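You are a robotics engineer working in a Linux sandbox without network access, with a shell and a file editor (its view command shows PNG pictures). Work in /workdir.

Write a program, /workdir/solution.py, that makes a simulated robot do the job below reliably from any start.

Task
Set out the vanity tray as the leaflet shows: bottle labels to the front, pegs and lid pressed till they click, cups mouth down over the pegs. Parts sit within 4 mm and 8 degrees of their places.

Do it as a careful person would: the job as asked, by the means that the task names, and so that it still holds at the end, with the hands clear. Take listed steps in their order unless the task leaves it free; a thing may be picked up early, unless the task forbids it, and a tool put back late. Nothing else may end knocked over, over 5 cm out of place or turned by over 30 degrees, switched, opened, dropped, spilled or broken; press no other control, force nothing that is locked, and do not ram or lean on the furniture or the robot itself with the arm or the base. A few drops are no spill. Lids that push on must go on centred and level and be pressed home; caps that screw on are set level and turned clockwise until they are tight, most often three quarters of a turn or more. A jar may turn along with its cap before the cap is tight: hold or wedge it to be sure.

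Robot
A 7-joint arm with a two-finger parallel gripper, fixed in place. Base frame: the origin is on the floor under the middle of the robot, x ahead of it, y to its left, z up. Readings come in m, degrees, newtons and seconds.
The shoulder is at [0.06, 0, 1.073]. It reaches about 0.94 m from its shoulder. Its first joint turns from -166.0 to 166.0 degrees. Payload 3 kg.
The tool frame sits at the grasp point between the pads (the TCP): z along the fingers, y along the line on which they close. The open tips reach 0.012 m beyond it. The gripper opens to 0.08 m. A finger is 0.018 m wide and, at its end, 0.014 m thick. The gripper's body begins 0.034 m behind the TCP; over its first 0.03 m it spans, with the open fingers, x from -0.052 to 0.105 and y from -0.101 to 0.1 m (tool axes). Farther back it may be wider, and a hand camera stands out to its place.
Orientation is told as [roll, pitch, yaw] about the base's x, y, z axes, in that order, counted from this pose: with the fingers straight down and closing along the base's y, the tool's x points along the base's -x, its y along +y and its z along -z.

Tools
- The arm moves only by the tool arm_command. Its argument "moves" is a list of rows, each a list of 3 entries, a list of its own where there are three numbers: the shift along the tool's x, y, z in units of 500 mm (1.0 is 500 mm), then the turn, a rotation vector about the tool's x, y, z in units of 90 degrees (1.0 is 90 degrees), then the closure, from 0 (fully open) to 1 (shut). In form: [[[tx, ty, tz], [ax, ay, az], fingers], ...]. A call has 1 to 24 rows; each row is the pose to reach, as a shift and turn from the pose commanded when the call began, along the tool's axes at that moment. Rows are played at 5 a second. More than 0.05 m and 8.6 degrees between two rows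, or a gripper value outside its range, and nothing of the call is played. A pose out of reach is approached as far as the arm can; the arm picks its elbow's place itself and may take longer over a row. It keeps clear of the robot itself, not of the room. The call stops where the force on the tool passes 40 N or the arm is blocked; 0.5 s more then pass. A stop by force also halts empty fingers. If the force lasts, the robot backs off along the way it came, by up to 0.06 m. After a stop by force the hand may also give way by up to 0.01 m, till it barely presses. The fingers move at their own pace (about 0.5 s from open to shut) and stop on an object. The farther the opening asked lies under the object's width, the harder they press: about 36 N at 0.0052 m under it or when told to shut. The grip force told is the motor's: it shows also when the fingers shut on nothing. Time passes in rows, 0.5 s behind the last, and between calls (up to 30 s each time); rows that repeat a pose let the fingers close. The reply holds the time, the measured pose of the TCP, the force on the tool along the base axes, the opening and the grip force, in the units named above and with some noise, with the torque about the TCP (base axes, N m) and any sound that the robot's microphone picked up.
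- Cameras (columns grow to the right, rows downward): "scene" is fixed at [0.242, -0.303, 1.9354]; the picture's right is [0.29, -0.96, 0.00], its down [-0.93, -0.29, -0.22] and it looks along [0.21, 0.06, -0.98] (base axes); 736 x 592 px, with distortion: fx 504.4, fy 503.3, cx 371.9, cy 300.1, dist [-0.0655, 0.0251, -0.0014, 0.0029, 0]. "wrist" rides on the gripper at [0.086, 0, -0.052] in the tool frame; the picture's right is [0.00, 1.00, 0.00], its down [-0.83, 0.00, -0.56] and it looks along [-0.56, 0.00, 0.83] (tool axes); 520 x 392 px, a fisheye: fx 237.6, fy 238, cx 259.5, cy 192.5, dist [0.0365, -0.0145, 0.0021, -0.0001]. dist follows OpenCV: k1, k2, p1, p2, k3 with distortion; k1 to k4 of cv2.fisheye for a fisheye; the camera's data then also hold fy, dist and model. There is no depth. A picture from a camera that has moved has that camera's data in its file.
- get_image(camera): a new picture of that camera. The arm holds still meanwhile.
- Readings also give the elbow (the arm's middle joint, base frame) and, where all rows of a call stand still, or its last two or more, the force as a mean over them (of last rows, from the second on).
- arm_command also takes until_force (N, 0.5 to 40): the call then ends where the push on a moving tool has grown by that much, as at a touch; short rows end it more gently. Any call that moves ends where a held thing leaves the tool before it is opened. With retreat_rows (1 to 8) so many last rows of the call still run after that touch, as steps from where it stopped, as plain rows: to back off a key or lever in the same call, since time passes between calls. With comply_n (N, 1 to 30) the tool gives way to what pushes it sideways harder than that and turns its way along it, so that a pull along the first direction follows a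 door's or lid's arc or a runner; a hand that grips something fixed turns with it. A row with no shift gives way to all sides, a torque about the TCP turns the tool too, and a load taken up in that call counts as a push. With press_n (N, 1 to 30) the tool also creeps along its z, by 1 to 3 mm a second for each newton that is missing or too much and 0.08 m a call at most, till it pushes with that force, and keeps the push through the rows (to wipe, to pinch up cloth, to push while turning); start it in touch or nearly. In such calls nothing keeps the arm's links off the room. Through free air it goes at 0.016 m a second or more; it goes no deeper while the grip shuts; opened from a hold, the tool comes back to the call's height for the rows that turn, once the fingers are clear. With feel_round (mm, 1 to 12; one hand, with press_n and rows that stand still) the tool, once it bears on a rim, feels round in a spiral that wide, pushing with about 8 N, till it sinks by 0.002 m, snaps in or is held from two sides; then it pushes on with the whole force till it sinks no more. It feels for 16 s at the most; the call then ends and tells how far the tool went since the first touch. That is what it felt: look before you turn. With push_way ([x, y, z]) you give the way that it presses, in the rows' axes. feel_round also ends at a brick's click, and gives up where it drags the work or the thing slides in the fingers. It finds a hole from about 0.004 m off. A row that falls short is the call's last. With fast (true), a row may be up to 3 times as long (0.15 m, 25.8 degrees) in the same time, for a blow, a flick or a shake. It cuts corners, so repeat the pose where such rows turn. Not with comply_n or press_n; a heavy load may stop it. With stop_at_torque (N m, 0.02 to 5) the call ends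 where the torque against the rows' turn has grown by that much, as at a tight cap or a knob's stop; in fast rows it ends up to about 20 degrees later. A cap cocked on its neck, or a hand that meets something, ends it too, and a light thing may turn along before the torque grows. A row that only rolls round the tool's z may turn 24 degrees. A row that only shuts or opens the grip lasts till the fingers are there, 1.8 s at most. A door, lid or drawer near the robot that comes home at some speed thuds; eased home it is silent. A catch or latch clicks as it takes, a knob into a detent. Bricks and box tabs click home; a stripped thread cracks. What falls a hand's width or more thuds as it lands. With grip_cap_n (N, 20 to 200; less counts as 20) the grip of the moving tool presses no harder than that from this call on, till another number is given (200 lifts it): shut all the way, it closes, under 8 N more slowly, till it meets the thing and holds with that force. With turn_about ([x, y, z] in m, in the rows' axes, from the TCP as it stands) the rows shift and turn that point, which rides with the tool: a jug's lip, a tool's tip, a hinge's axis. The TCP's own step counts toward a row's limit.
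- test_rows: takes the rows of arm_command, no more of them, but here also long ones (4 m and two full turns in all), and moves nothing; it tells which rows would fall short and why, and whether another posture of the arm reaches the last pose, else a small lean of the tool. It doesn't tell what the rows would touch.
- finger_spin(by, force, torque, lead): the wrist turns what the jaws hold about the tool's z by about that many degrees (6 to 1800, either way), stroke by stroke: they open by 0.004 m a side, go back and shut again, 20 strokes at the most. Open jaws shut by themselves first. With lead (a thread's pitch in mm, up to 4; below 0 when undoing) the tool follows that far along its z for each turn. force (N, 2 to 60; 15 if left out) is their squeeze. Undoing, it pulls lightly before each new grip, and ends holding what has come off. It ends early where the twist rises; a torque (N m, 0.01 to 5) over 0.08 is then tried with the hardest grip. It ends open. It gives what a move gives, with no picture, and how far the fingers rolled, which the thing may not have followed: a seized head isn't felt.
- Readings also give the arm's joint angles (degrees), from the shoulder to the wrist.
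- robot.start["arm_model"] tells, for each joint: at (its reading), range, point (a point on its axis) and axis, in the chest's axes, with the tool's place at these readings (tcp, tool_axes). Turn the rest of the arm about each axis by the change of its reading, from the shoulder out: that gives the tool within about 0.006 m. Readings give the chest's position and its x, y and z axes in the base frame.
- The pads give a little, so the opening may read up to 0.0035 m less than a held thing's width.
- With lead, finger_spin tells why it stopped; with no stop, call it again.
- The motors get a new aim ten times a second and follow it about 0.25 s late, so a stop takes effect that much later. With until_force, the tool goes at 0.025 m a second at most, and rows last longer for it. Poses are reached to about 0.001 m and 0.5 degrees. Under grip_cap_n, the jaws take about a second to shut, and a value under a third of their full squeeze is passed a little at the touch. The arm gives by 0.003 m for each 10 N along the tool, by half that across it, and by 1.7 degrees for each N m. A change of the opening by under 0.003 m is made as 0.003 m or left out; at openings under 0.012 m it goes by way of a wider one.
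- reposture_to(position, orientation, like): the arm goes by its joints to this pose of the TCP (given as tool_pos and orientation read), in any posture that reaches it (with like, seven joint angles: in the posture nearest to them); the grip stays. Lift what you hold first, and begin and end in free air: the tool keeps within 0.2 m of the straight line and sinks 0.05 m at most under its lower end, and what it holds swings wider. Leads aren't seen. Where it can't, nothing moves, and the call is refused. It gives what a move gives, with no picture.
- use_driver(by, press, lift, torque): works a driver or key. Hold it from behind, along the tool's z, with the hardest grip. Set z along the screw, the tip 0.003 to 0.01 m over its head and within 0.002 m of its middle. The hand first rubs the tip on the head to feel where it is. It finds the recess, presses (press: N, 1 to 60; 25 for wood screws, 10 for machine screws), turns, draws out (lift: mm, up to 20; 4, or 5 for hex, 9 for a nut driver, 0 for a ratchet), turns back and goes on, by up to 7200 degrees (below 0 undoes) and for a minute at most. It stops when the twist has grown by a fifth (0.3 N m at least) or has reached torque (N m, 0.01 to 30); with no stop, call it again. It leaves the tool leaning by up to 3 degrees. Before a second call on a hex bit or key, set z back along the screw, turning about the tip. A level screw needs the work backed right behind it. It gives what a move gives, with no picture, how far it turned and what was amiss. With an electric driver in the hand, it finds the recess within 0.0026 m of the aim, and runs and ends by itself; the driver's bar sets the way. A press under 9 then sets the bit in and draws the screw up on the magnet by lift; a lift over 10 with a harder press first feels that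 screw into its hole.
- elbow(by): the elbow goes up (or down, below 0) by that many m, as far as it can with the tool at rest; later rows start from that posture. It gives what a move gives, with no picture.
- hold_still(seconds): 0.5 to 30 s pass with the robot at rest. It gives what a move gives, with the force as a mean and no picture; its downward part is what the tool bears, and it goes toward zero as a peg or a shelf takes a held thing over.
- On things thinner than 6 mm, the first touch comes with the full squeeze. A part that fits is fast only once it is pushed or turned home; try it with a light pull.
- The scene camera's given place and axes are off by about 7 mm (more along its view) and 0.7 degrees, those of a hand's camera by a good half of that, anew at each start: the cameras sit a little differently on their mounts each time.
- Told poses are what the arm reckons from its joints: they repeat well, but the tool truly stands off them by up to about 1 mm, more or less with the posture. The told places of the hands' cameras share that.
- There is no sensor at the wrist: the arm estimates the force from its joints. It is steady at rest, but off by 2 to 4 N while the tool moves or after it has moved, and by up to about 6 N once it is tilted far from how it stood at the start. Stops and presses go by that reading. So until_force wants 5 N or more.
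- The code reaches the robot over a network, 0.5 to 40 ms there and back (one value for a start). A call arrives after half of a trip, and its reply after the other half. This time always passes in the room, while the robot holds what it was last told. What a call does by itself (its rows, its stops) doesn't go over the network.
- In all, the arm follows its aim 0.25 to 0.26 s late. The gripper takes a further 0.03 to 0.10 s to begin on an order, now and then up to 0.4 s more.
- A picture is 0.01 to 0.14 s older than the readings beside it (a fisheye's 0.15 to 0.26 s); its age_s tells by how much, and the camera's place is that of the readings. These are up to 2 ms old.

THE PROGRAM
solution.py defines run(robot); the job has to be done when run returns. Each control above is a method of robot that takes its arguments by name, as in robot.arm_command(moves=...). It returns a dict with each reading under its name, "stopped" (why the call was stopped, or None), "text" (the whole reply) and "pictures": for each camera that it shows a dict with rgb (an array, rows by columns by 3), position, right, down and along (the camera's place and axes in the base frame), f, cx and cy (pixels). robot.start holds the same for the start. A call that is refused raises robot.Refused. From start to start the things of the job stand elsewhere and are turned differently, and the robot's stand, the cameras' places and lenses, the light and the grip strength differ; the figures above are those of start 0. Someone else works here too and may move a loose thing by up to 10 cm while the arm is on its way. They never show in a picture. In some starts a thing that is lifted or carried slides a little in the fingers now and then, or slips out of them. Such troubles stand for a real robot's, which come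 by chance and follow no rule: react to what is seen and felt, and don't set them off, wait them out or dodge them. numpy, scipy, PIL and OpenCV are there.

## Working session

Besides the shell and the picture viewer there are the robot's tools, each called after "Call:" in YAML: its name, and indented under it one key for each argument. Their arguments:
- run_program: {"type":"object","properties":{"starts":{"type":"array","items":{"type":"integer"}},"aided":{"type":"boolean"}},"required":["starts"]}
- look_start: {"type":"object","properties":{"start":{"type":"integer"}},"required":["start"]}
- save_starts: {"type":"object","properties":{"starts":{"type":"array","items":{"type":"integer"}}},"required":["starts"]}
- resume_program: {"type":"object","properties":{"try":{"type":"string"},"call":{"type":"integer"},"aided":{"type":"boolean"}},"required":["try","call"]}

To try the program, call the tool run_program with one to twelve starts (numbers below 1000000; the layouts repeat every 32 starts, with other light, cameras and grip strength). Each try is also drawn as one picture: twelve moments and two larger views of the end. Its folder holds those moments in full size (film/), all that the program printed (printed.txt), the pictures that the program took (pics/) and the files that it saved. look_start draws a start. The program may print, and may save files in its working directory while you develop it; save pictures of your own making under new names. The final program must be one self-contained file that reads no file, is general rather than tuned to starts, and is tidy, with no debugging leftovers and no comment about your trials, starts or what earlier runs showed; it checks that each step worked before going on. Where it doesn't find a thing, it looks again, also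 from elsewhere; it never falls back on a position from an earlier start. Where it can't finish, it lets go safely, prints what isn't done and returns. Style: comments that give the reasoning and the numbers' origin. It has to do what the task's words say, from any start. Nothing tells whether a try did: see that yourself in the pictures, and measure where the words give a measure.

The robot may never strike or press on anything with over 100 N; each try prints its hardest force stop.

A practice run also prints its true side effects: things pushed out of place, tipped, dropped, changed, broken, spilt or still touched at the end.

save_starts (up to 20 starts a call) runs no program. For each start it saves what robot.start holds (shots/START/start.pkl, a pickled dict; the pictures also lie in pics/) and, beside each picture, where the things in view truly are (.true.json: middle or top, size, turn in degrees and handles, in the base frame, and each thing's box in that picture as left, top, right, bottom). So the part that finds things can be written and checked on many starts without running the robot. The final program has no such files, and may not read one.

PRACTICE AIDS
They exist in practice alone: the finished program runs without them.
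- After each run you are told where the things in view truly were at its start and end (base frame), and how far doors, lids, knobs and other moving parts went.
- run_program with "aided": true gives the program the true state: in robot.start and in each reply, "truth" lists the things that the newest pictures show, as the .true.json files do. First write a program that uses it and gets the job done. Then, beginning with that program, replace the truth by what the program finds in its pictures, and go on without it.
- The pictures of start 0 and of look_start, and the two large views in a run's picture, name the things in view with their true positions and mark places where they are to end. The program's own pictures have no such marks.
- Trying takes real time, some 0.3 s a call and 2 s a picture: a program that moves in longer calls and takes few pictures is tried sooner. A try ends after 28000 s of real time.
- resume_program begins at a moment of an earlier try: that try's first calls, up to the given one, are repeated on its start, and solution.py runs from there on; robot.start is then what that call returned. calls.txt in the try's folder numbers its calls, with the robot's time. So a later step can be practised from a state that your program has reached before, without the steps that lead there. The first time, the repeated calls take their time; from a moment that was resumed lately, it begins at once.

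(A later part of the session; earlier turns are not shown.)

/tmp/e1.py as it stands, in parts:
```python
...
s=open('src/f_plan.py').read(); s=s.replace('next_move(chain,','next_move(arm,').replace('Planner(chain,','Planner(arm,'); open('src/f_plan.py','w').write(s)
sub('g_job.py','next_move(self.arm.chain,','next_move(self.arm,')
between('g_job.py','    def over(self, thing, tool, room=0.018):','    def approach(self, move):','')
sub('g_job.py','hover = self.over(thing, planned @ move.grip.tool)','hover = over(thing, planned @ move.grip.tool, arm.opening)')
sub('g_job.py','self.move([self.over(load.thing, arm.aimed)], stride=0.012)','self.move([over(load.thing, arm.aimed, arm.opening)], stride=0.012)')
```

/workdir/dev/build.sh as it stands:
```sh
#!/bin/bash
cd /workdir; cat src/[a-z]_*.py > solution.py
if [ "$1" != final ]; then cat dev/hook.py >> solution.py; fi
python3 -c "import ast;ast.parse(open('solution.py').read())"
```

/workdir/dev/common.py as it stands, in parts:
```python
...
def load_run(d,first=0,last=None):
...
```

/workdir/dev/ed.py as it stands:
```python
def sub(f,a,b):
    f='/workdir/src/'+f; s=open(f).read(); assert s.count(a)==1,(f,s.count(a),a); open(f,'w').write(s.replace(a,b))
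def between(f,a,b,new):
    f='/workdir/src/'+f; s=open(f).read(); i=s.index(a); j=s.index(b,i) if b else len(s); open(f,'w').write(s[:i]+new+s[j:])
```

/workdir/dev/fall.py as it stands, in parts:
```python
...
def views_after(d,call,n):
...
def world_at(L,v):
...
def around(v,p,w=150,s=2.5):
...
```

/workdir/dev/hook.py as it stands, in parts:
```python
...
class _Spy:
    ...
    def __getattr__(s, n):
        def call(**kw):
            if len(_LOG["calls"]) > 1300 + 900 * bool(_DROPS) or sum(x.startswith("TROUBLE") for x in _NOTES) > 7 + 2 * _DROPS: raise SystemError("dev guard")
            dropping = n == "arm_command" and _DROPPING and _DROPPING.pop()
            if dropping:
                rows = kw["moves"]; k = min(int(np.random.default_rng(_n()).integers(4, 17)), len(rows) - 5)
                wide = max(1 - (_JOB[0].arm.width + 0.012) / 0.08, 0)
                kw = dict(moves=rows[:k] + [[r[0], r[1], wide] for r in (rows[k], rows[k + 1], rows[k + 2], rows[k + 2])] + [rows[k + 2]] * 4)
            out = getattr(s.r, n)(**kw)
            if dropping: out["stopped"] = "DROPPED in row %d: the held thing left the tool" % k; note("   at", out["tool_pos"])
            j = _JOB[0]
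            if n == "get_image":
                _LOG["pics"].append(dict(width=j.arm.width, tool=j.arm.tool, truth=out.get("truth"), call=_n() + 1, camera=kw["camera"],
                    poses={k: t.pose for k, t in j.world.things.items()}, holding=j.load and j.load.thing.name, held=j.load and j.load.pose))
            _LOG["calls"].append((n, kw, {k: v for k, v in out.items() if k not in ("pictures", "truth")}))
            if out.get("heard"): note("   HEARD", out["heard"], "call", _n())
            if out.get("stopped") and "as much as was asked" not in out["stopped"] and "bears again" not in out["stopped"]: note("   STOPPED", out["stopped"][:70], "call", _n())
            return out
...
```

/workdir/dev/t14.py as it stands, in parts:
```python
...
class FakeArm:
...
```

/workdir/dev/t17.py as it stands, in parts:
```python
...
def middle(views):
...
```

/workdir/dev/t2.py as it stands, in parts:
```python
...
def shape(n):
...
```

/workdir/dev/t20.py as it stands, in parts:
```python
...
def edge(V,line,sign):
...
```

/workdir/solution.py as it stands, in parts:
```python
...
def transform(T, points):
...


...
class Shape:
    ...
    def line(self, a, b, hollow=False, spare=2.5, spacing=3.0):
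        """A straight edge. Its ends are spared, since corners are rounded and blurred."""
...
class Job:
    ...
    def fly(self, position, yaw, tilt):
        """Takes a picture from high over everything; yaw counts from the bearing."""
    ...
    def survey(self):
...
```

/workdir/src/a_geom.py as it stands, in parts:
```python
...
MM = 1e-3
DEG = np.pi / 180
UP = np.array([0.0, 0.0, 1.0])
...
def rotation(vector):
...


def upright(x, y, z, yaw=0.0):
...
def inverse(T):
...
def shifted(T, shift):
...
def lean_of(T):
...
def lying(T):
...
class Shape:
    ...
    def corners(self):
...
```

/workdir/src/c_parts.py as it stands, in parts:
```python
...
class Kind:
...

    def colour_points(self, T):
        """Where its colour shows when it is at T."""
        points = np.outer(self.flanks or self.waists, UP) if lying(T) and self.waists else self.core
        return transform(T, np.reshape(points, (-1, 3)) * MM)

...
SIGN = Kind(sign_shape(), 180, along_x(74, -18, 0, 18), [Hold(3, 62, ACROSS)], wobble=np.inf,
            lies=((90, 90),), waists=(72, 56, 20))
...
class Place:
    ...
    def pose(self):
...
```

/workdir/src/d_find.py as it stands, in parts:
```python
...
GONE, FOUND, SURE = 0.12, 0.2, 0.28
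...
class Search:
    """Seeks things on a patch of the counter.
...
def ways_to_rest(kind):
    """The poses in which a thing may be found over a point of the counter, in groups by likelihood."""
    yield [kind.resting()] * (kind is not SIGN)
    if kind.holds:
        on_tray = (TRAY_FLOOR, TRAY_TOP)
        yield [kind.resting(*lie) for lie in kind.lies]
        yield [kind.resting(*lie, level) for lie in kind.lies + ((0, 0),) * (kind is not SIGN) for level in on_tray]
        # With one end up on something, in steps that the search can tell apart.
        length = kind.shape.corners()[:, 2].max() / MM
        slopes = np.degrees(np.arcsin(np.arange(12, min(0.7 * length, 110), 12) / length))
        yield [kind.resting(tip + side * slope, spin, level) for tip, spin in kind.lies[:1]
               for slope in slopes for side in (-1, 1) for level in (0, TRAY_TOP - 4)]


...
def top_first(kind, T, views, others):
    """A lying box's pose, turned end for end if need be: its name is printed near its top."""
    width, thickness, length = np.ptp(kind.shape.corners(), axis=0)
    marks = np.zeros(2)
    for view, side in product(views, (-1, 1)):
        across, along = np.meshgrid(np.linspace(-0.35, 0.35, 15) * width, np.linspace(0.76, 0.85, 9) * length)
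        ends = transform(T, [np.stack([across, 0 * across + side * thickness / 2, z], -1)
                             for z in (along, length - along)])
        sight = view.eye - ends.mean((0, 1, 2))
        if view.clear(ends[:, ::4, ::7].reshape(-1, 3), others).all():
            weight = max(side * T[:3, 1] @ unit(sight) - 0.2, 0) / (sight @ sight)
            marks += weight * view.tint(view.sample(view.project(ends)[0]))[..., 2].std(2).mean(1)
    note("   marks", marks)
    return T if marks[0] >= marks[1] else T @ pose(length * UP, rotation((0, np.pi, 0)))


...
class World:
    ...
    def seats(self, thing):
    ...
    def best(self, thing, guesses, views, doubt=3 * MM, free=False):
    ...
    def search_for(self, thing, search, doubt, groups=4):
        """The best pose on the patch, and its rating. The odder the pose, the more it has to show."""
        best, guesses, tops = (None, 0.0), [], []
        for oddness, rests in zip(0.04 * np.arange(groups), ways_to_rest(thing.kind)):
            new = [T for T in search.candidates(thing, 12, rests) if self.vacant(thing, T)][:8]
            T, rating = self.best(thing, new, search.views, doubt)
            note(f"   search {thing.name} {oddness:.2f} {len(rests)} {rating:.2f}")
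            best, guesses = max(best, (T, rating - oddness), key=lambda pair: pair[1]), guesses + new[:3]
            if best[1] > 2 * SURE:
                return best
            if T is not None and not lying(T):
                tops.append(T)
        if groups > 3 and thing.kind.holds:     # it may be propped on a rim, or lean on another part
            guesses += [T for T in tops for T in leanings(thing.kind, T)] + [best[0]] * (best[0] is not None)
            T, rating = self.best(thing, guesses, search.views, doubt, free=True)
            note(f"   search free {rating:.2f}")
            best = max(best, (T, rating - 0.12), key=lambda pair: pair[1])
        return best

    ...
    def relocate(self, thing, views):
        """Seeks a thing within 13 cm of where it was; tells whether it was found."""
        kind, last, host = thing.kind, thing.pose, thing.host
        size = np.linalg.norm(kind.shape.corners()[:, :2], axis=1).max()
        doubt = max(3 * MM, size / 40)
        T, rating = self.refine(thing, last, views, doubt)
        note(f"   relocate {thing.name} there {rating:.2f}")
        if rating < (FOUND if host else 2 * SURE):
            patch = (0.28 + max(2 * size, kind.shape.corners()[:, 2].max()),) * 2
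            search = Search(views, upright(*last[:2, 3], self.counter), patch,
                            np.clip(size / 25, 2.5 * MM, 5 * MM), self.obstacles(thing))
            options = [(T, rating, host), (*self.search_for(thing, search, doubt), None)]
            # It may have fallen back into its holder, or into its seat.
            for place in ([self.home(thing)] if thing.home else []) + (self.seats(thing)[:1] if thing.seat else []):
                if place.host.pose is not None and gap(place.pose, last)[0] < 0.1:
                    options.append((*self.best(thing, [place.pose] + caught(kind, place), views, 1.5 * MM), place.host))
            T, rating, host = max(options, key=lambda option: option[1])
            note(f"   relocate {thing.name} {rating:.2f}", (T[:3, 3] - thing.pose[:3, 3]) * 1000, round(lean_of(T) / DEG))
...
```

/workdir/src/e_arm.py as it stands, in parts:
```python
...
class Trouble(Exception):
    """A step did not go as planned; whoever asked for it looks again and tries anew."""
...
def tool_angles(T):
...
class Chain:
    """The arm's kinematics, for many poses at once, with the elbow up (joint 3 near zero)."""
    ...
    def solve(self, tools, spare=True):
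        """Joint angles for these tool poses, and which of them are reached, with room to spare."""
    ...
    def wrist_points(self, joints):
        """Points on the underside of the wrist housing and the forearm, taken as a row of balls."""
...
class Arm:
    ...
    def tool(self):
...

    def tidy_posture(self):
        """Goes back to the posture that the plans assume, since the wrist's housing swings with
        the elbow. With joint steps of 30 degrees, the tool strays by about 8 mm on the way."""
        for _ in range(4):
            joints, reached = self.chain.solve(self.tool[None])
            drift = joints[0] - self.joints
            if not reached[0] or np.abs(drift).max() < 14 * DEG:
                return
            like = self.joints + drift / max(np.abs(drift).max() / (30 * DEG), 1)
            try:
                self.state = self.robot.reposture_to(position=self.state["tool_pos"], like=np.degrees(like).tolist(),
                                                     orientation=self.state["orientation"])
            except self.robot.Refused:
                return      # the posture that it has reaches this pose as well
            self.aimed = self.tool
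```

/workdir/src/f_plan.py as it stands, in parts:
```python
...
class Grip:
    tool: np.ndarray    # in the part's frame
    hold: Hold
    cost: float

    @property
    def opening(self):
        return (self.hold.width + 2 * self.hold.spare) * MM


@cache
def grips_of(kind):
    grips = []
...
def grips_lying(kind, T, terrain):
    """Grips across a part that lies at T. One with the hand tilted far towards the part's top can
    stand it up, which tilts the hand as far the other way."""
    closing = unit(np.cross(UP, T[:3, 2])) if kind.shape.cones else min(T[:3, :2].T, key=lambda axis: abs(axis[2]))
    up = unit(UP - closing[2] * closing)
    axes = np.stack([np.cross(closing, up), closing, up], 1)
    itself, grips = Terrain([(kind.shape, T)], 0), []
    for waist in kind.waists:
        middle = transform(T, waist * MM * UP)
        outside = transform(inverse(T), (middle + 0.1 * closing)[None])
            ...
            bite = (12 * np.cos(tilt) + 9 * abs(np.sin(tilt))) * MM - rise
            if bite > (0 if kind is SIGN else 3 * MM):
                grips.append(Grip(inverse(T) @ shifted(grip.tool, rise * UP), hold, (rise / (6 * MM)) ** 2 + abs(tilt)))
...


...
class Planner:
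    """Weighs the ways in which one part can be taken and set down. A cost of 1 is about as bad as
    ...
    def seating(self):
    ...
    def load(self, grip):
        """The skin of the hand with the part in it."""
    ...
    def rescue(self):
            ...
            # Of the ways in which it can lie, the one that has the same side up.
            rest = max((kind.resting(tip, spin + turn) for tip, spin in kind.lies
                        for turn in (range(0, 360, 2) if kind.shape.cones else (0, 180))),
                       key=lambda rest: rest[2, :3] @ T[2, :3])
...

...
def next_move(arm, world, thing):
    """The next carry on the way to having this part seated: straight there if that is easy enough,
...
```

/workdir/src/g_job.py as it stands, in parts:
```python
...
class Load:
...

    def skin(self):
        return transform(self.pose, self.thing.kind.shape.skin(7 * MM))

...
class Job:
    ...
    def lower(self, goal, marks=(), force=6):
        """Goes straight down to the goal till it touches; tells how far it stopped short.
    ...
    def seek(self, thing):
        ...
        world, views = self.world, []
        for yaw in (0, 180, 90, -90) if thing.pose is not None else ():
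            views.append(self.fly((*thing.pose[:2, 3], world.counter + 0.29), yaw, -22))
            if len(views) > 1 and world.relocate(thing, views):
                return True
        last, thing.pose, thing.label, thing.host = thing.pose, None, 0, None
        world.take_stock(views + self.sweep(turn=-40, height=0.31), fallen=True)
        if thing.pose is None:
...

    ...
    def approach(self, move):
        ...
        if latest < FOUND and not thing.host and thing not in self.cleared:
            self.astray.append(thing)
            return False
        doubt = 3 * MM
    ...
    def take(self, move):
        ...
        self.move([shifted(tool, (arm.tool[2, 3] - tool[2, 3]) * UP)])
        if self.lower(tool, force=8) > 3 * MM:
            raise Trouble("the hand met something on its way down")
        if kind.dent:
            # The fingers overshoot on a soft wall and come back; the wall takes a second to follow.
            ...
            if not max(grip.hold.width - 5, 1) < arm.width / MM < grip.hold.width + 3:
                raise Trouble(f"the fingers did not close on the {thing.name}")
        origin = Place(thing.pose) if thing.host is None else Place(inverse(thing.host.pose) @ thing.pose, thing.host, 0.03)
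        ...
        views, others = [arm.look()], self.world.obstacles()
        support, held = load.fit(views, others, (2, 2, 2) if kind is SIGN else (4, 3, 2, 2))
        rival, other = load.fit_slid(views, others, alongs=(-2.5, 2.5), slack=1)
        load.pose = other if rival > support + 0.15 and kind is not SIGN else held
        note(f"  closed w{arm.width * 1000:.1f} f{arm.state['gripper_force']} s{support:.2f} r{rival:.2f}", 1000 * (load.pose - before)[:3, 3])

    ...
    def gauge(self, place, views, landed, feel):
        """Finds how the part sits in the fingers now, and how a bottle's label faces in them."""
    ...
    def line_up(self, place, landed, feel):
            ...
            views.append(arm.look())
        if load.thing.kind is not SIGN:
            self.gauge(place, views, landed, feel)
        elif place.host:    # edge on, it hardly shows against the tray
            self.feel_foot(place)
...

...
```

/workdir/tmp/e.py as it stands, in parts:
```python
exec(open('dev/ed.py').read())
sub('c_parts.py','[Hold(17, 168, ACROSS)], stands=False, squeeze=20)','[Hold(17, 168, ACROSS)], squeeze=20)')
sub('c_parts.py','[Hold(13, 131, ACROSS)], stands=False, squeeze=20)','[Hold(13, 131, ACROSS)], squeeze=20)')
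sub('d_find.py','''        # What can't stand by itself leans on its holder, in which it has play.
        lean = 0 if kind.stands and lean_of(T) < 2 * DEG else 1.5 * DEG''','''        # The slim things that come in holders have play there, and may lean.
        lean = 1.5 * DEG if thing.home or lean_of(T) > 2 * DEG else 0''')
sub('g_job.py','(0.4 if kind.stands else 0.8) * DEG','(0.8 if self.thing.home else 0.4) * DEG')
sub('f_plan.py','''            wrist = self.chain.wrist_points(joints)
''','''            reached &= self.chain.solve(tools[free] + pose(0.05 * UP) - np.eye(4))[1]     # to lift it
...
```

View /workdir/tmp/o.png

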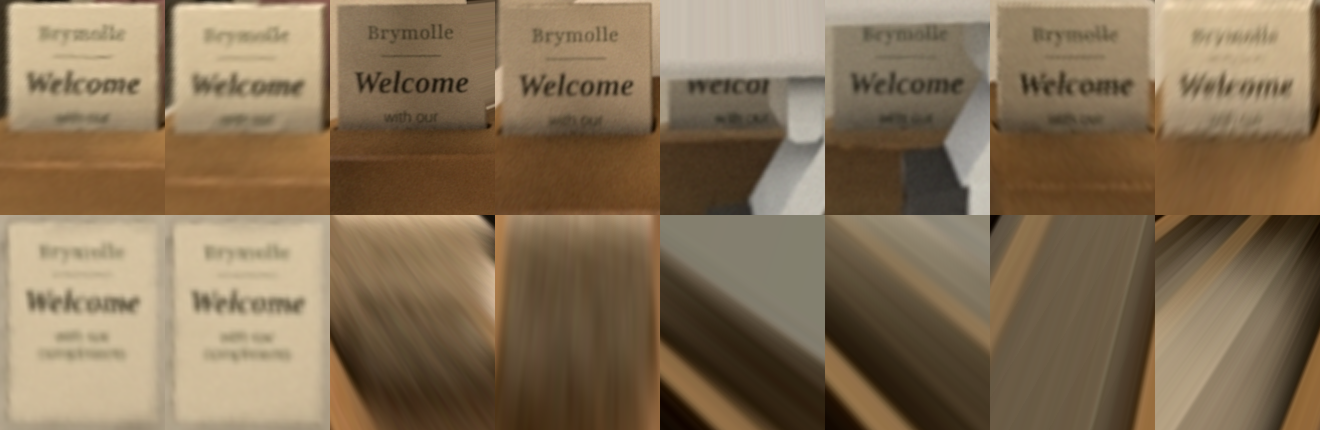

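```bash
cd /workdir && grep -h "TRUTH sign" runs/025_*/notes.txt; grep -B1 -A1 "sign slipped" runs/025_*/notes.txt | cut -c1-150; cat > dev/t45.py <<'EOF'
exec(open('/workdir/dev/fall.py').read())
import re
ims=[]
for d in ('runs/025_start16','runs/025_start17'):
    t=open(d+'/notes.txt').read(); m=re.search(r'sign slipped out of the fingers (\d+)',t)
    if not m: continue
    c=[float(x) for x in re.search(r'TRUTH sign \[(.*?)\]',t[m.end():]).group(1).split(',')]
    L,V=views_after(d,int(m.group(1)),2)
    ims+=[cv2.resize(around(v,c,110,3),(330,330)) for v in V]
cv2.imwrite('tmp/o.png',np.hstack(ims)[...,::-1])
EOF
python3 dev/t45.py
```

```text
   TRUTH sign [0.293, 0.445, 0.741] tilt 90 yaw 32.0 [0.74, 0.743] err [ 0.3 -0.4  0.1] lean 89
   TRUTH sign [0.488, -0.145, 0.78] tilt 73 yaw -128.0 [0.758, 0.801] err [-0.2 -0.2  0.8] lean 72
runs/025_start16/notes.txt-   STOPPED DROPPED in row 5: the held thing left the tool call 964
runs/025_start16/notes.txt:TROUBLE the sign slipped out of the fingers 964
runs/025_start16/notes.txt-   relocate sign there 0.08
--
runs/025_start17/notes.txt-   STOPPED DROPPED in row 15: the held thing left the tool call 778
runs/025_start17/notes.txt:TROUBLE the sign slipped out of the fingers 778
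runs/025_start17/notes.txt-   relocate sign there 0.04
```

View /workdir/tmp/o.png

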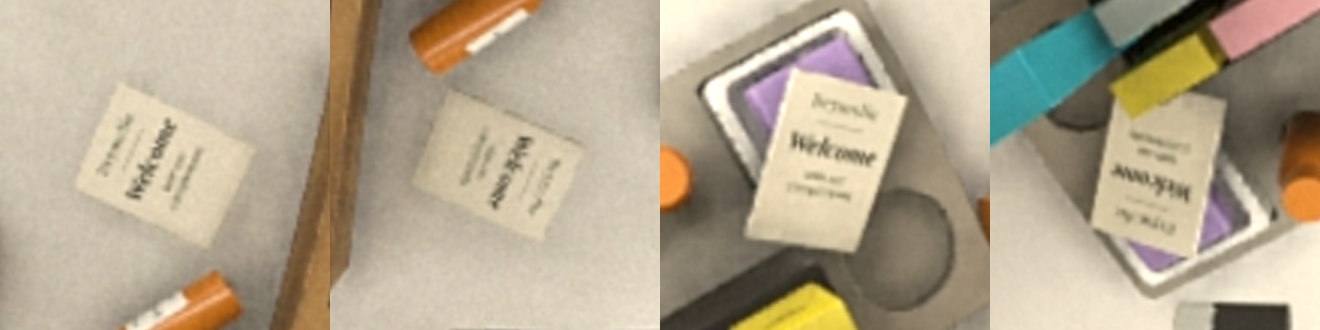

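```bash
cd /workdir && cat dev/probe.sh; dev/build.sh; cat >> solution.py <<'EOF'
def _work(self):
    self.survey(); s=self.world.things['sign']
    for y in (0.16,-0.16):
        for yaw in (90,-90):
            v=self.fly(transform(s.pose,(0,y,0.27)),yaw,0)
Job.work=_work
EOF
```

```text
#!/bin/bash
cd /workdir; cat src/[a-g]_*.py $1 dev/hook.py > solution.py
```

Call:
run_program:
  starts: [35]
  aided: true

```text
start 35: the program ran to its end; ended at 139 s after 65 calls; force stops 0; side effects: none; picture: runs/027_start35/film.png
truly, at the start (base frame, m): hand wash dispenser middle [0.546, 0.098, 0.835], turned -167.0 degrees; amenity caddy middle [0.403, 0.133, 0.771], turned 5.0 degrees; shower cap carton middle [0.679, 0.14, 0.79], turned 153.0 degrees; cotton bud carton middle [0.468, 0.269, 0.79], turned -113.0 degrees; teal dental kit middle [0.57, 0.21, 0.84], turned 0.0 degrees; comb carton middle [0.53, 0.21, 0.82], turned 0.0 degrees; orange dental kit middle [0.496, 0.21, 0.84], turned 0.0 degrees; welcome sign middle [0.333, 0.209, 0.785], turned 0.0 degrees; rinse cup middle [0.428, -0.502, 0.782], turned -100.0 degrees; rinse cup middle [0.542, -0.558, 0.782], turned 23.0 degrees; shampoo miniature middle [0.349, -0.293, 0.781], turned 78.0 degrees; conditioner miniature middle [0.357, -0.119, 0.781], turned -59.0 degrees; shower gel miniature middle [0.284, -0.605, 0.781], turned -36.0 degrees; body lotion miniature middle [0.288, 0.14, 0.781], turned 64.0 degrees; china soap dish middle [0.312, 0.052, 0.751], turned -4.0 degrees; lavender soap middle [0.287, -0.123, 0.75], turned 149.0 degrees
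truly, at the end (base frame, m): hand wash dispenser middle [0.546, 0.098, 0.835], turned -167.0 degrees; amenity caddy middle [0.403, 0.133, 0.771], turned 5.0 degrees; shower cap carton middle [0.679, 0.14, 0.79], turned 153.0 degrees; cotton bud carton middle [0.468, 0.269, 0.79], turned -113.0 degrees; teal dental kit middle [0.57, 0.21, 0.84], turned 0.0 degrees; comb carton middle [0.53, 0.21, 0.82], turned 0.0 degrees; orange dental kit middle [0.496, 0.21, 0.84], turned 0.0 degrees; welcome sign middle [0.333, 0.209, 0.785], turned 0.0 degrees; rinse cup middle [0.428, -0.502, 0.782], turned -100.0 degrees; rinse cup middle [0.542, -0.558, 0.782], turned 23.0 degrees; shampoo miniature middle [0.349, -0.293, 0.781], turned 78.0 degrees; conditioner miniature middle [0.357, -0.119, 0.781], turned -59.0 degrees; shower gel miniature middle [0.284, -0.605, 0.781], turned -36.0 degrees; body lotion miniature middle [0.288, 0.14, 0.781], turned 64.0 degrees; china soap dish middle [0.312, 0.052, 0.751], turned -4.0 degrees; lavender soap middle [0.287, -0.123, 0.75], turned 149.0 degrees
```

```bash
cd /workdir && cat > dev/t46.py <<'EOF'
exec(open('/workdir/dev/fall.py').read())
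d='runs/027_start35'; n=len(pickle.load(open(d+'/log.pkl','rb'))['pics']); L,V=load_run(d,n-4,n)
T=V[0].meta['poses']['sign']
cv2.imwrite('tmp/o.png',np.hstack([cv2.resize(around(v,transform(T,(0,0,0.05)),110,3),(330,330)) for v in V])[...,::-1])
print([transform(inverse(T),v.eye).round(2) for v in V])
for i,(n,kw,o) in enumerate(L['calls']):
    if n=='reposture_to': print(i,L['calls'][i-1][2]['joint angles'],'->',o['joint angles'])
EOF
python3 dev/t46.py
```

```text
[array([0.07, 0.11, 0.32]), array([-0.07,  0.21,  0.32]), array([ 0.14, -0.22,  0.32]), array([ 0.11, -0.06,  0.32])]
3 [-20.1, -1.0, 39.7, 107.4, 0.7, 83.4, -0.5] -> [-20.1, -1.0, 39.7, 107.4, 0.7, 83.4, -0.5]
4 [-20.1, -1.0, 39.7, 107.4, 0.7, 83.4, -0.5] -> [-20.1, -1.0, 39.7, 107.4, 0.7, 83.4, -0.5]
5 [-20.1, -1.0, 39.7, 107.4, 0.7, 83.4, -0.5] -> [-20.1, -1.0, 39.7, 107.4, 0.7, 83.4, -0.5]
6 [-20.1, -1.0, 39.7, 107.4, 0.7, 83.4, -0.5] -> [-20.1, -1.0, 39.7, 107.4, 0.7, 83.4, -0.5]
9 [-47.6, -14.9, 20.9, 140.4, 6.5, 53.7, 79.9] -> [-25.9, -13.9, -0.2, 140.5, -0.1, 53.3, 85.1]
14 [-11.2, 1.2, -15.0, 120.6, 0.3, 83.3, -0.4] -> [-11.2, 1.2, -15.0, 120.6, 0.3, 83.3, -0.4]
15 [-11.2, 1.2, -15.0, 120.6, 0.3, 83.3, -0.4] -> [-11.2, 1.2, -15.0, 120.6, 0.3, 83.3, -0.4]
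16 [-11.2, 1.2, -15.0, 120.6, 0.3, 83.3, -0.4] -> [-11.2, 1.2, -15.0, 120.6, 0.3, 83.3, -0.4]
17 [-11.2, 1.2, -15.0, 120.6, 0.3, 83.3, -0.4] -> [-11.2, 1.2, -15.0, 120.6, 0.3, 83.3, -0.4]
20 [-4.5, -14.9, -21.0, 140.4, -6.8, 53.6, -84.7] -> [-24.5, -13.9, -1.5, 140.4, -0.7, 53.3, -89.4]
25 [-34.4, 25.0, -24.1, 92.3, 11.6, 43.1, -181.5] -> [-54.8, 23.2, -0.1, 92.5, -2.5, 42.5, -173.3]
30 [-25.2, -11.2, 25.3, 136.1, 5.5, 32.4, -178.8] -> [0.3, -10.2, -0.1, 136.1, -3.2, 32.4, -172.5]
36 [3.5, -18.9, 30.4, 132.5, 8.2, 78.9, -8.0] -> [33.2, -16.3, 3.2, 132.7, 0.6, 78.2, -0.6]
41 [-13.9, -1.7, -40.3, 116.4, -1.1, 80.0, 1.0] -> [-36.5, -1.3, -17.9, 116.4, -0.5, 80.0, 0.5]
42 [-36.5, -1.3, -17.9, 116.4, -0.5, 80.0, 0.5] -> [-36.4, -1.3, -18.0, 116.4, -0.5, 80.0, 0.5]
43 [-36.4, -1.3, -18.0, 116.4, -0.5, 80.0, 0.5] -> [-36.4, -1.3, -18.0, 116.4, -0.5, 80.0, 0.5]
44 [-36.4, -1.3, -18.0, 116.4, -0.5, 80.0, 0.5] -> [-36.4, -1.3, -18.0, 116.4, -0.5, 80.0, 0.5]
47 [-56.2, 50.6, -20.1, 39.8, 14.2, 106.3, -4.6] -> [-64.0, 49.6, -1.3, 39.8, 0.7, 105.7, -0.2]
51 [2.1, -16.2, 50.8, 139.1, 15.9, 52.4, -102.1] -> [32.1, -11.1, 21.5, 139.7, 5.2, 50.7, -94.0]
52 [32.1, -11.1, 21.5, 139.7, 5.2, 50.7, -94.0] -> [52.7, -10.4, 1.2, 139.7, 0.3, 50.5, -90.2]
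56 [34.7, -11.0, 19.1, 139.7, 4.6, 50.7, 86.4] -> [51.2, -10.4, 2.8, 139.7, 0.6, 50.6, 89.5]
59 [50.0, -27.3, -38.4, 149.4, -20.4, 54.5, -74.4] -> [20.4, -21.8, -9.2, 150.1, -4.2, 51.7, -87.0]
63 [-8.1, -23.0, 19.1, 150.0, 9.4, 52.0, 82.5] -> [11.4, -21.8, -0.2, 150.2, 0.0, 51.5, 90.0]
```

View /workdir/tmp/o.png

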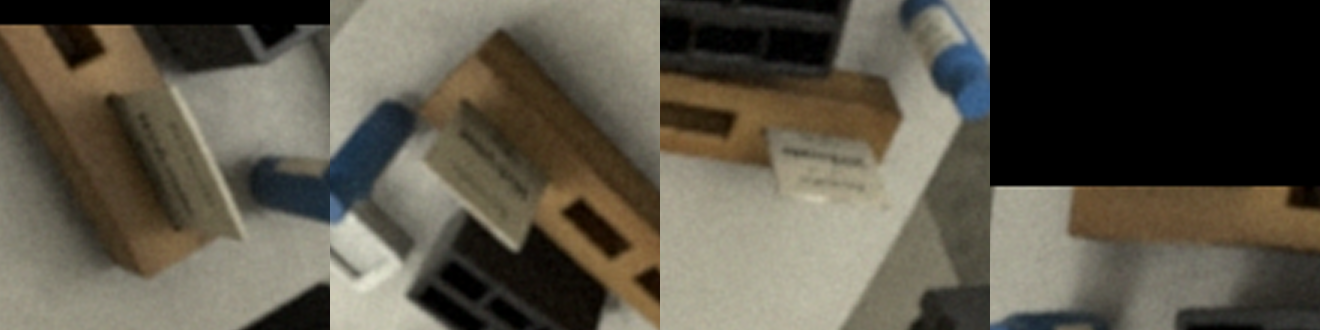

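```bash
cd /workdir && cat > /tmp/e4.py <<'EOF'
exec(open('dev/ed.py').read())
between('e_arm.py','    def tidy_posture(self):',None,'''    def tidy_posture(self):
        """Goes back to the posture that the plans assume, since the wrist's housing swings with
        the elbow. With joint steps of 30 degrees, the tool strays by about 8 mm on the way."""
        for _ in range(3):
            joints, reached = self.chain.solve(self.tool[None])
            drift = joints[0] - self.joints
            swing = np.linalg.norm(self.chain.wrist_points(joints) - self.chain.wrist_points(self.joints[None]), axis=2)
            if not reached[0] or swing.max() < 0.02:
                return
            like = self.joints + drift / max(np.abs(drift).max() / (30 * DEG), 1)
            try:
                self.state = self.robot.reposture_to(position=self.state["tool_pos"], like=np.degrees(like).tolist(),
                                                     orientation=self.state["orientation"])
            except self.robot.Refused:
                return      # the posture that it has reaches this pose as well
            self.aimed = self.tool
''')
EOF
python3 /tmp/e4.py; dev/build.sh; cat > dev/t47.py <<'EOF'
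import sys; sys.argv=sys.argv[:1]
exec(open('/workdir/dev/t14.py').read())
exec(open('/workdir/dev/fall.py').read().split('\n',1)[1])
np.set_printoptions(precision=1,suppress=True,linewidth=200)
for d,call in (('026_start2',472),('025_start16',969),('025_start17',783)):
    L=pickle.load(open('runs/'+d+'/log.pkl','rb')); L,V=load_run('runs/'+d,len(L['pics'])-1,len(L['pics'])); W=world_at(L,V[0]); arm=FakeArm(Chain(L['start'])); th=W.things['sign']
    if th.pose[2,1]>0: th.pose=th.pose@upright(0,0,0,np.pi)
    p=Planner(arm,W,th); print(d,lean_of(th.pose)/DEG,th.pose[:3,2],len(p.grips),np.isfinite(p.taking).sum(),np.isfinite(p.seating).sum(),(p.taking+p.seating[:,0]).min(initial=np.inf))
    for g,a,b in zip(p.grips,p.taking,p.seating[:,0]):
        if np.isfinite(a) and np.isfinite(b): print('  ',g.tool[:3,3]*1000,tool_angles(th.pose@g.tool)/DEG,tool_angles(p.seats[0]@g.tool)/DEG,round(a,1),round(b,1))
    print(sorted({int(round(np.degrees(np.arccos(-(th.pose@g.tool)[2,2]))*np.sign(-g.tool[2,2]))) for g in p.grips}))
    m=next_move(arm,W,th); print(m.cost,m.place and m.place.host)
EOF
python3 dev/t47.py
```

```text
026_start2 89.84501522870505 [ 0.5 -0.9  0. ] 0 0 0 inf
[]
inf None
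025_start16 89.46683858063382 [ 0.5 -0.8  0. ] 0 0 0 inf
[]
inf None
025_start17 72.44961074071801 [-0.7  0.7  0.3] 17 10 17 3.2993473253683336
   [-1.6 -6.7 74.2] [166.  -61.1  28. ] [0. 8. 0.] 7.6 0.0
   [-0.4 -1.8 72.6] [162.6 -57.5  25. ] [ 0. 12.  0.] 6.5 0.0
   [-0.4 -1.7 72.5] [159.7 -53.8  22.6] [ 0. 16.  0.] 5.6 0.0
   [-0.4 -1.5 72.5] [157.3 -50.1  20.7] [ 0. 20.  0.] 4.8 0.0
   [-1.1 -4.6 73.5] [155.2 -46.4  19.2] [ 0. 24.  0.] 4.8 0.0
   [-1.6 -6.4 74.1] [153.5 -42.6  17.9] [ 0. 28.  0.] 3.4 0.0
   [-1.6 -6.5 74.1] [151.9 -38.8  16.9] [ 0. 32.  0.] 3.3 0.0
   [-1.7 -7.  74.3] [150.5 -34.9  16.1] [ 0. 36.  0.] 3.3 0.1
   [-1.7 -7.  74.3] [149.2 -31.1  15.4] [ 0. 40.  0.] 4.7 0.1
   [-1.7 -6.8 58.2] [157.3 -50.1  20.7] [ 0. 20.  0.] 4.2 0.3
[34, 38, 42, 46, 49, 53, 57, 61, 65]
7.571009080101076 Thing(name='tray', kind=Kind(shape=<__main__.Shape object at 0x7fe1dd003a10>, period=360, core=[], holds=(), wobble=0, squeeze=200, dent=0, alike=(0,), lies=(), waists=(), flanks=()), colour=None, home=None, seat=None, depth=10, turns=(0,), clicks=False, clicked=False, covers=None, lines=(), pose=array([[ 0. ,  1. ,  0. ,  0.5],
       [-1. ,  0. ,  0. , -0.3],
       [ 0. ,  0. ,  1. ,  0.7],
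       [ 0. ,  0. ,  0. ,  1. ]]), host=None, seated=False, failed=(), label=0)
```

```bash
cd /workdir && cat > /tmp/e5.py <<'EOF'
exec(open('dev/ed.py').read())
sub('d_find.py','for tip, spin in kind.lies[:1]\n','for tip, spin in kind.lies\n')
sub('d_find.py','''            if best[1] > 2 * SURE:
                return best
            if T is not None and not lying(T):
                tops.append(T)
''','''            if best[1] > 2 * SURE and not lying(best[0]):
                return best
            if T is not None and not lying(T):
                tops.append(T)
''')
sub('d_find.py','''            best = max(best, (T, rating - 0.12), key=lambda pair: pair[1])
''','''            best = max(best, (T, rating - 0.1), key=lambda pair: pair[1])
''')
sub('d_find.py','''        if rating < (FOUND if host else 2 * SURE):
''','''        if rating < (FOUND if host else 2 * SURE) or lying(last):
''')
sub('d_find.py','''            search = Search(views, upright(*last[:2, 3], self.counter), patch,''','''            search = Search(views, upright(*kind.middle(last)[:2], self.counter), patch,''')
sub('d_find.py','''    return T if marks[0] >= marks[1] else T @ pose(length * UP, rotation((0, np.pi, 0)))
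''','''    T = T if marks[0] >= marks[1] else T @ pose(length * UP, rotation((0, np.pi, 0)))
    return T @ upright(0, 0, 0, np.pi * (T[2, 1] > 0))     # both faces are printed; call the upper one its front
''')
sub('c_parts.py','''    def colour_points(self, T):''','''    def middle(self, T):
        return transform(T, self.shape.corners()[:, 2].max() / 2 * UP)

    def colour_points(self, T):''')
between('g_job.py','''        for yaw in (0, 180, 90, -90) if thing.pose is not None else ():''','''        last, thing.pose''','''        for yaw in (0, 180, 90, -90) if thing.pose is not None else ():
            views.append(self.fly((*thing.kind.middle(thing.pose)[:2], world.counter + 0.29), yaw, -22))
            # What lies may be propped on something, which takes pictures from all sides to tell.
            if len(views) in (2, 4) and world.relocate(thing, views) and (len(views) == 4 or lean_of(thing.pose) < 5 * DEG):
                return True
''')
sub('g_job.py','''        if self.lower(tool, force=8) > 3 * MM:
            raise Trouble("the hand met something on its way down")
''','''        feel = 3 * MM * (kind is SIGN and lying(thing.pose))    # for so thin a thing, the tips must be right down
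        if self.lower(shifted(tool, -feel * UP), marks=[feel] * bool(feel), force=8) > 3 * MM + feel:
            self.astray.append(thing)
            raise Trouble("the hand met something on its way down")
''')
sub('g_job.py','''                raise Trouble(f"the fingers did not close on the {thing.name}")''','''                self.astray.append(thing)
                raise Trouble(f"the fingers did not close on the {thing.name}")''')
sub('g_job.py','''    def skin(self):
        return transform(self.pose''','''    @property
    def edge_on(self):
        """Whether the camera sees no more of it than a thin edge."""
        return self.grip.hold.width < 5

    def skin(self):
        return transform(self.pose''')
sub('g_job.py','(2, 2, 2) if kind is SIGN else (4, 3, 2, 2))','(2, 2, 2) if load.edge_on else (4, 3, 2, 2))')
sub('g_job.py','rival > support + 0.15 and kind is not SIGN else held','rival > support + 0.15 and not load.edge_on else held')
sub('g_job.py','''        if load.thing.kind is not SIGN:
            self.gauge(place, views, landed, feel)
        elif place.host:    # edge on, it hardly shows against the tray''','''        if not load.edge_on:
            self.gauge(place, views, landed, feel)
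        elif place.host:    # it hardly shows against the tray''')
sub('f_plan.py','if bite > (0 if kind is SIGN else 3 * MM):','if bite > (-1.5 if kind is SIGN else 3) * MM:')
EOF
python3 /tmp/e5.py; dev/build.sh; python3 dev/t47.py | cut -c1-150 | grep -v "^ *\[.*\] *\[.*\] *\[" ; cat dev/drop.py dev/only.py
```

```text
026_start2 89.84501522870505 [ 0.5 -0.9  0. ] 86 83 12 8.458209036818575
[-48, -44, -40, -36, -32, -28, -24, -20, -16, -12, -8, -4, 1, 4, 8, 12, 16, 20, 24, 28, 32, 36, 40, 44, 48]
8.458209036818575 Thing(name='tray', kind=Kind(shape=<__main__.Shape object at 0x7f7ccfe13b60>, period=360, core=[], holds=(), wobble=0, squeeze=200, 
       [-0.7,  0.7,  0. ,  0.2],
       [ 0. ,  0. ,  1. ,  0.7],
       [ 0. ,  0. ,  0. ,  1. ]]), host=None, seated=False, failed=(), label=0)
025_start16 89.46683858063382 [ 0.5 -0.8  0. ] 87 79 12 8.312297650978076
[-48, -44, -40, -36, -32, -28, -24, -20, -16, -12, -8, -4, 2, 4, 8, 12, 16, 20, 24, 28, 32, 36, 40, 44, 48]
8.312297650978076 Thing(name='tray', kind=Kind(shape=<__main__.Shape object at 0x7f7ccfe13b60>, period=360, core=[], holds=(), wobble=0, squeeze=200, 
       [-0.7,  0.7,  0. ,  0.3],
       [ 0. ,  0. ,  1. ,  0.7],
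       [ 0. ,  0. ,  0. ,  1. ]]), host=None, seated=False, failed=(), label=0)
025_start17 72.44961074071801 [-0.7  0.7  0.3] 17 10 17 3.2993473253683336
[34, 38, 42, 46, 49, 53, 57, 61, 65]
7.571009080101076 Thing(name='tray', kind=Kind(shape=<__main__.Shape object at 0x7f7ccfe13b60>, period=360, core=[], holds=(), wobble=0, squeeze=200, 
       [-1. ,  0. ,  0. , -0.3],
       [ 0. ,  0. ,  1. ,  0.7],
       [ 0. ,  0. ,  0. ,  1. ]]), host=None, seated=False, failed=(), label=0)
import sys
s=open('/workdir/solution.py').read()
open('/workdir/solution.py','w').write(s.replace('_DROP = []','_DROP = %r'%sys.argv[1:]))
import sys
s=open('/workdir/solution.py').read()
open('/workdir/solution.py','w').write(s.replace('_ONLY = []','_ONLY = %r'%sys.argv[1:]))
```

```bash
cd /workdir && cat > dev/dropall.sh <<'EOF'
#!/bin/bash
cd /workdir; dev/build.sh; python3 dev/drop.py "left peg" "right peg" "left cup" "right cup" jar lid caddy "yellow carton" "pink carton" "orange kit" comb "teal kit" dispenser dish soap shampoo conditioner "shower gel" "body lotion" sign
EOF
chmod +x dev/dropall.sh; dev/dropall.sh; sed -i 's/1300 + 900 \* bool(_DROPS)/1300 + 100 * _DROPS/' dev/hook.py; dev/dropall.sh; grep -n "^_DROP =" solution.py
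cat > dev/story.py <<'EOF'
# one line for each part: what happened to it
import sys,re
for d in sys.argv[1:]:
    if d.startswith('-'): continue
    print('==',d); line=''; 
    for l in open('/workdir/runs/'+d+'/notes.txt'):
        l=l.rstrip(); m=re.match(r'(\w[\w ]*?) (seat|ASIDE) cost (\S+) w (\S+) \[ *(\S+) +(\S+?) *\] call (\d+)',l)
        if m: line+=' | %s %s c%.0f @%s'%(m[1],m[2],float(m[3]),m[7]); continue
        if l.startswith('TROUBLE'): line+=' DROP' if 'slipped' in l and drop else ' !!'+l[8:50]; drop=False
        elif 'DROPPED' in l: drop=True
        elif l.startswith('   TRUTH'):
            m=re.search(r'tilt (\d+).*err (.*) lean (\d+)',l); e=[abs(float(x)) for x in re.findall(r'-?[\d.]+',m[2])]
            if not e or max(e)<60 or 'cup' not in l: line+=' (t%s/%s e%s)'%(m[1],m[3],'%.0f'%max(e) if e else '-')
        elif l.startswith('   relocate') and 'there' not in l:
            m=re.match(r'   relocate (.*?) (-?\d\.\d\d) .* (\d+)$',l); line+=' <%s %s l%s>'%(m[1][:9],m[2],m[3])
        elif l.startswith('  lowered'): line+=' v'
        elif l.startswith('found'): line+=' '+l
        elif 'HEARD' in l and 'snap' not in l: line+=' '+l.split()[1]
        elif 'STOPPED' in l and 'left the tool' not in l: line+=' STOP['+l[30:62]+']'
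        elif l.startswith('calib'): drop=False
    parts=line.split(' | '); out=[]; last=None
    for p in parts:
        n=re.match(r'(.*?) (seat|ASIDE)',p); n=n and n[1]
        if n==last and n: out[-1]+=';'+p[len(n):]
        else: out.append(p)
        last=n
    for o in out:
        if o.strip() and ('-a' in sys.argv or not re.fullmatch(r'[\w ]+ seat c\d+ @\d+( DROP( thud)?( <[^>]* l0>)( \(t0/0 e[012]\))*; seat c\d+ @\d+)?(; seat c\d+ @\d+)* v',o.replace(' thud',''))): print(o[:900])
    print(open('/workdir/runs/'+d+'/printed.txt').read().strip().split('\n')[-1])
EOF
python3 dev/story.py 026_start2 026_start7
```

```text
2237:_DROP = ['left peg', 'right peg', 'left cup', 'right cup', 'jar', 'lid', 'caddy', 'yellow carton', 'pink carton', 'orange kit', 'comb', 'teal kit', 'dispenser', 'dish', 'soap', 'shampoo', 'conditioner', 'shower gel', 'body lotion', 'sign']
== 026_start2
right cup seat c0 @99 !!the right cup slipped out of the fingers 1 <right cup 0.72 l0> (t0/0 e1); seat c0 @127 v
sign seat c0 @458 !!the sign slipped out of the fingers 467 <sign 0.66 l90> (t90/90 e1) !!no way sign !!no way sign
Not done: ['sign']
== 026_start7
pink carton ASIDE c8 @168 v
teal kit ASIDE c8 @190 <dispenser 0.41 l0> (t0/0 e2); ASIDE c8 @199 v
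comb ASIDE c27 @221 !!the arm did not get there (out of reach) 2 <comb 0.48 l90> (t115/90 e22)
orange kit ASIDE c24 @247 v
caddy seat c9 @267 STOP[the arm was blocked (forearm on ] STOP[the arm was blocked (forearm on ] STOP[he arm was blocked (forearm on s] v STOP[the arm was blocked (forearm on ] STOP[the arm was blocked (forearm on ] STOP[the arm was blocked (forearm on ] STOP[he arm was blocked (forearm on s] v STOP[the arm was blocked (forearm on ] v STOP[the arm was blocked (forearm on ] v v v v v
comb ASIDE c13 @408 <comb 0.48 l91> (t111/91 e10); ASIDE c14 @418 STOP[the force on the tool passed its] !!the hand met something on its way down 425; ASIDE c14 @427; ASIDE c14 @431 !!the hand met something on its way down 438; ASIDE c14 @440 !!the hand met something on its way down 447; ASIDE c14 @449 !!the hand met something on its way down 456; ASIDE c13 @458 !!the hand met something on its way down 465
dish seat c1 @509 v v v; seat c1 @558 v; seat c1 @587; seat c1 @591 v
soap ASIDE c6 @610 v; seat c2 @629 !!the soap slipped out of the fingers 638 (t0/0 e2); seat c4 @645 v
comb ASIDE c12 @782 !!the hand met something on its way down 792
SystemError: dev guard
```

Call:
run_program:
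  starts: [10,11]
  aided: true

```text
start 10: the program ran to its end; ended at 5376 s after 2256 calls; force stops 0; side effects: vt mini3 on the floor; picture: runs/028_start10/film.png
truly, at the start (base frame, m): hand wash dispenser middle [0.141, 0.722, 0.835], turned -70.0 degrees; amenity caddy middle [0.313, 0.578, 0.771], turned 51.0 degrees; shower cap carton middle [0.072, 0.596, 0.79], turned 179.0 degrees; cotton bud carton middle [0.43, 0.698, 0.79], turned -5.0 degrees; teal dental kit middle [0.296, 0.712, 0.84], turned 46.0 degrees; comb carton middle [0.268, 0.683, 0.82], turned 46.0 degrees; orange dental kit middle [0.244, 0.658, 0.84], turned 46.0 degrees; welcome sign middle [0.132, 0.54, 0.785], turned 46.0 degrees; rinse cup middle [0.712, 0.131, 0.782], turned 99.0 degrees; rinse cup middle [0.824, 0.186, 0.782], turned -31.0 degrees; shampoo miniature middle [0.412, 0.239, 0.781], turned -8.0 degrees; conditioner miniature middle [0.621, 0.576, 0.781], turned -56.0 degrees; shower gel miniature middle [0.801, 0.296, 0.781], turned -135.0 degrees; body lotion miniature middle [0.374, 0.293, 0.781], turned 176.0 degrees; china soap dish middle [0.198, 0.422, 0.751], turned 149.0 degrees; lavender soap middle [0.3, 0.372, 0.75], turned -56.0 degrees
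truly, at the end (base frame, m): hand wash dispenser middle [0.001, 0.67, 0.769], turned 51.0 degrees; amenity caddy middle [0.345, 0.635, 0.769], turned 17.0 degrees; shower cap carton middle [0.068, 0.532, 0.76], turned -178.0 degrees; cotton bud carton middle [0.43, 0.698, 0.79], turned -5.0 degrees; teal dental kit middle [0.296, 0.711, 0.84], turned 46.0 degrees; comb carton middle [0.269, 0.682, 0.82], turned 46.0 degrees; orange dental kit middle [0.245, 0.658, 0.84], turned 46.0 degrees; welcome sign middle [0.487, 0.301, 0.758], turned -46.0 degrees; rinse cup middle [0.686, 0.297, 0.792], turned 90.0 degrees; rinse cup middle [0.628, 0.354, 0.792], turned -6.0 degrees; shampoo miniature middle [0.439, 0.417, 0.791], turned -45.0 degrees; conditioner miniature middle [0.47, 0.384, 0.791], turned -45.0 degrees; shower gel miniature middle [0.741, 0.396, 0.754], turned -143.0 degrees; body lotion miniature middle [0.287, -0.082, 0.014], turned 123.0 degrees; china soap dish middle [0.382, 0.475, 0.761], turned -45.0 degrees; lavender soap middle [0.381, 0.477, 0.774], turned -45.0 degrees
left peg: the left peg slipped out of the fingers.
left peg: the left cup slipped out of the fingers.
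left peg: the right cup slipped out of the fingers.
right peg: the right peg slipped out of the fingers.
jar: the jar slipped out of the fingers.
lid: the lid slipped out of the fingers.
caddy: the caddy slipped out of the fingers.
The caddy is nowhere to be seen.
dispenser: the dispenser slipped out of the fingers.
The dispenser is nowhere to be seen.
dish: the dish slipped out of the fingers.
soap: the soap slipped out of the fingers.
shampoo: the shampoo slipped out of the fingers.
conditioner: the conditioner slipped out of the fingers.
conditioner: the fingers did not close on the conditioner.
shower gel: the shower gel slipped out of the fingers.
There is no way to take the shower gel and set it in.
body lotion: the body lotion slipped out of the fingers.
The body lotion is nowhere to be seen.
sign: the sign slipped out of the fingers.
The caddy is nowhere to be seen.
There is no way to take the dispenser and set it in.
There is no way to take the shower gel and set it in.
The body lotion is nowhere to be seen.
Not done: ['caddy', 'yellow carton', 'pink carton', 'orange kit', 'comb', 'teal kit', 'dispenser', 'shower gel', 'body lotion', 'sign']

start 11: the program ran to its end; ended at 7325 s after 2756 calls; force stops 0; side effects: none; picture: runs/028_start11/film.png
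truly, at the start (base frame, m): hand wash dispenser middle [0.487, 0.531, 0.835], turned 175.0 degrees; amenity caddy middle [0.311, 0.385, 0.771], turned 21.0 degrees; shower cap carton middle [0.649, 0.475, 0.79], turned 3.0 degrees; cotton bud carton middle [0.354, 0.635, 0.79], turned 47.0 degrees; teal dental kit middle [0.303, 0.539, 0.84], turned 36.0 degrees; comb carton middle [0.271, 0.516, 0.82], turned 36.0 degrees; orange dental kit middle [0.243, 0.496, 0.84], turned 36.0 degrees; welcome sign middle [0.111, 0.4, 0.785], turned 36.0 degrees; rinse cup middle [0.633, -0.103, 0.782], turned -71.0 degrees; rinse cup middle [0.805, -0.044, 0.782], turned -58.0 degrees; shampoo miniature middle [0.436, 0.06, 0.781], turned -137.0 degrees; conditioner miniature middle [0.344, 0.234, 0.781], turned -107.0 degrees; shower gel miniature middle [0.711, -0.158, 0.781], turned 62.0 degrees; body lotion miniature middle [0.36, 0.155, 0.781], turned 31.0 degrees; china soap dish middle [0.204, 0.296, 0.751], turned 29.0 degrees; lavender soap middle [0.277, 0.196, 0.75], turned -30.0 degrees
truly, at the end (base frame, m): hand wash dispenser middle [0.473, 0.366, 0.845], turned -46.0 degrees; amenity caddy middle [0.547, 0.297, 0.781], turned -45.0 degrees; shower cap carton middle [0.521, 0.305, 0.805], turned -45.0 degrees; cotton bud carton middle [0.553, 0.272, 0.805], turned 135.0 degrees; teal dental kit middle [0.534, 0.328, 0.85], turned 135.0 degrees; comb carton middle [0.298, 0.422, 0.746], turned -5.0 degrees; orange dental kit middle [0.578, 0.285, 0.85], turned -45.0 degrees; welcome sign middle [0.327, 0.324, 0.741], turned -38.0 degrees; rinse cup middle [0.722, 0.122, 0.792], turned -72.0 degrees; rinse cup middle [0.665, 0.179, 0.792], turned -61.0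 degrees; shampoo miniature middle [0.476, 0.241, 0.791], turned -44.0 degrees; conditioner miniature middle [0.507, 0.21, 0.791], turned -44.0 degrees; shower gel miniature middle [0.54, 0.177, 0.791], turned -46.0 degrees; body lotion miniature middle [0.572, 0.146, 0.791], turned -44.0 degrees; china soap dish middle [0.42, 0.298, 0.761], turned -45.0 degrees; lavender soap middle [0.277, 0.196, 0.75], turned -30.0 degrees
left peg: the left peg slipped out of the fingers.
right peg: the right peg slipped out of the fingers.
left cup: the left cup slipped out of the fingers.
right cup: the right cup slipped out of the fingers.
jar: the jar slipped out of the fingers.
lid: the lid slipped out of the fingers.
lid: the lid does not go in.
lid: the lid does not go in.
lid: the lid does not go in.
lid: the lid does not go in.
caddy: the caddy slipped out of the fingers.
yellow carton: the yellow carton slipped out of the fingers.
pink carton: the pink carton slipped out of the fingers.
orange kit: the orange kit slipped out of the fingers.
comb: the comb slipped out of the fingers.
There is no way to take the comb and set it in.
teal kit: the teal kit slipped out of the fingers.
teal kit: the teal kit slipped out of the fingers.
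teal kit: the teal kit slipped out of the fingers.
teal kit: the arm did not get there (out of reach).
dispenser: the dispenser slipped out of the fingers.
dish: the dish slipped out of the fingers.
soap: the conditioner slipped out of the fingers.
There is no way to take the soap and set it in.
shampoo: the shampoo slipped out of the fingers.
conditioner: the arm did not get there (out of reach).
conditioner: the fingers did not close on the conditioner.
conditioner: the arm did not get there (out of reach).
conditioner: the fingers did not close on the conditioner.
conditioner: the arm did not get there (out of reach).
shower gel: the shower gel slipped out of the fingers.
shower gel: the fingers did not close on the shower gel.
body lotion: the body lotion slipped out of the fingers.
sign: the sign slipped out of the fingers.
There is no way to take the sign and set it in.
lid: the lid does not go in.
lid: the lid does not go in.
lid: the lid does not go in.
lid: the lid does not go in.
lid: held as it is now, it leaves the hand no room.
There is no way to take the comb and set it in.
There is no way to take the soap and set it in.
There is no way to take the sign and set it in.
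Not done: ['lid', 'comb', 'soap', 'sign']
```

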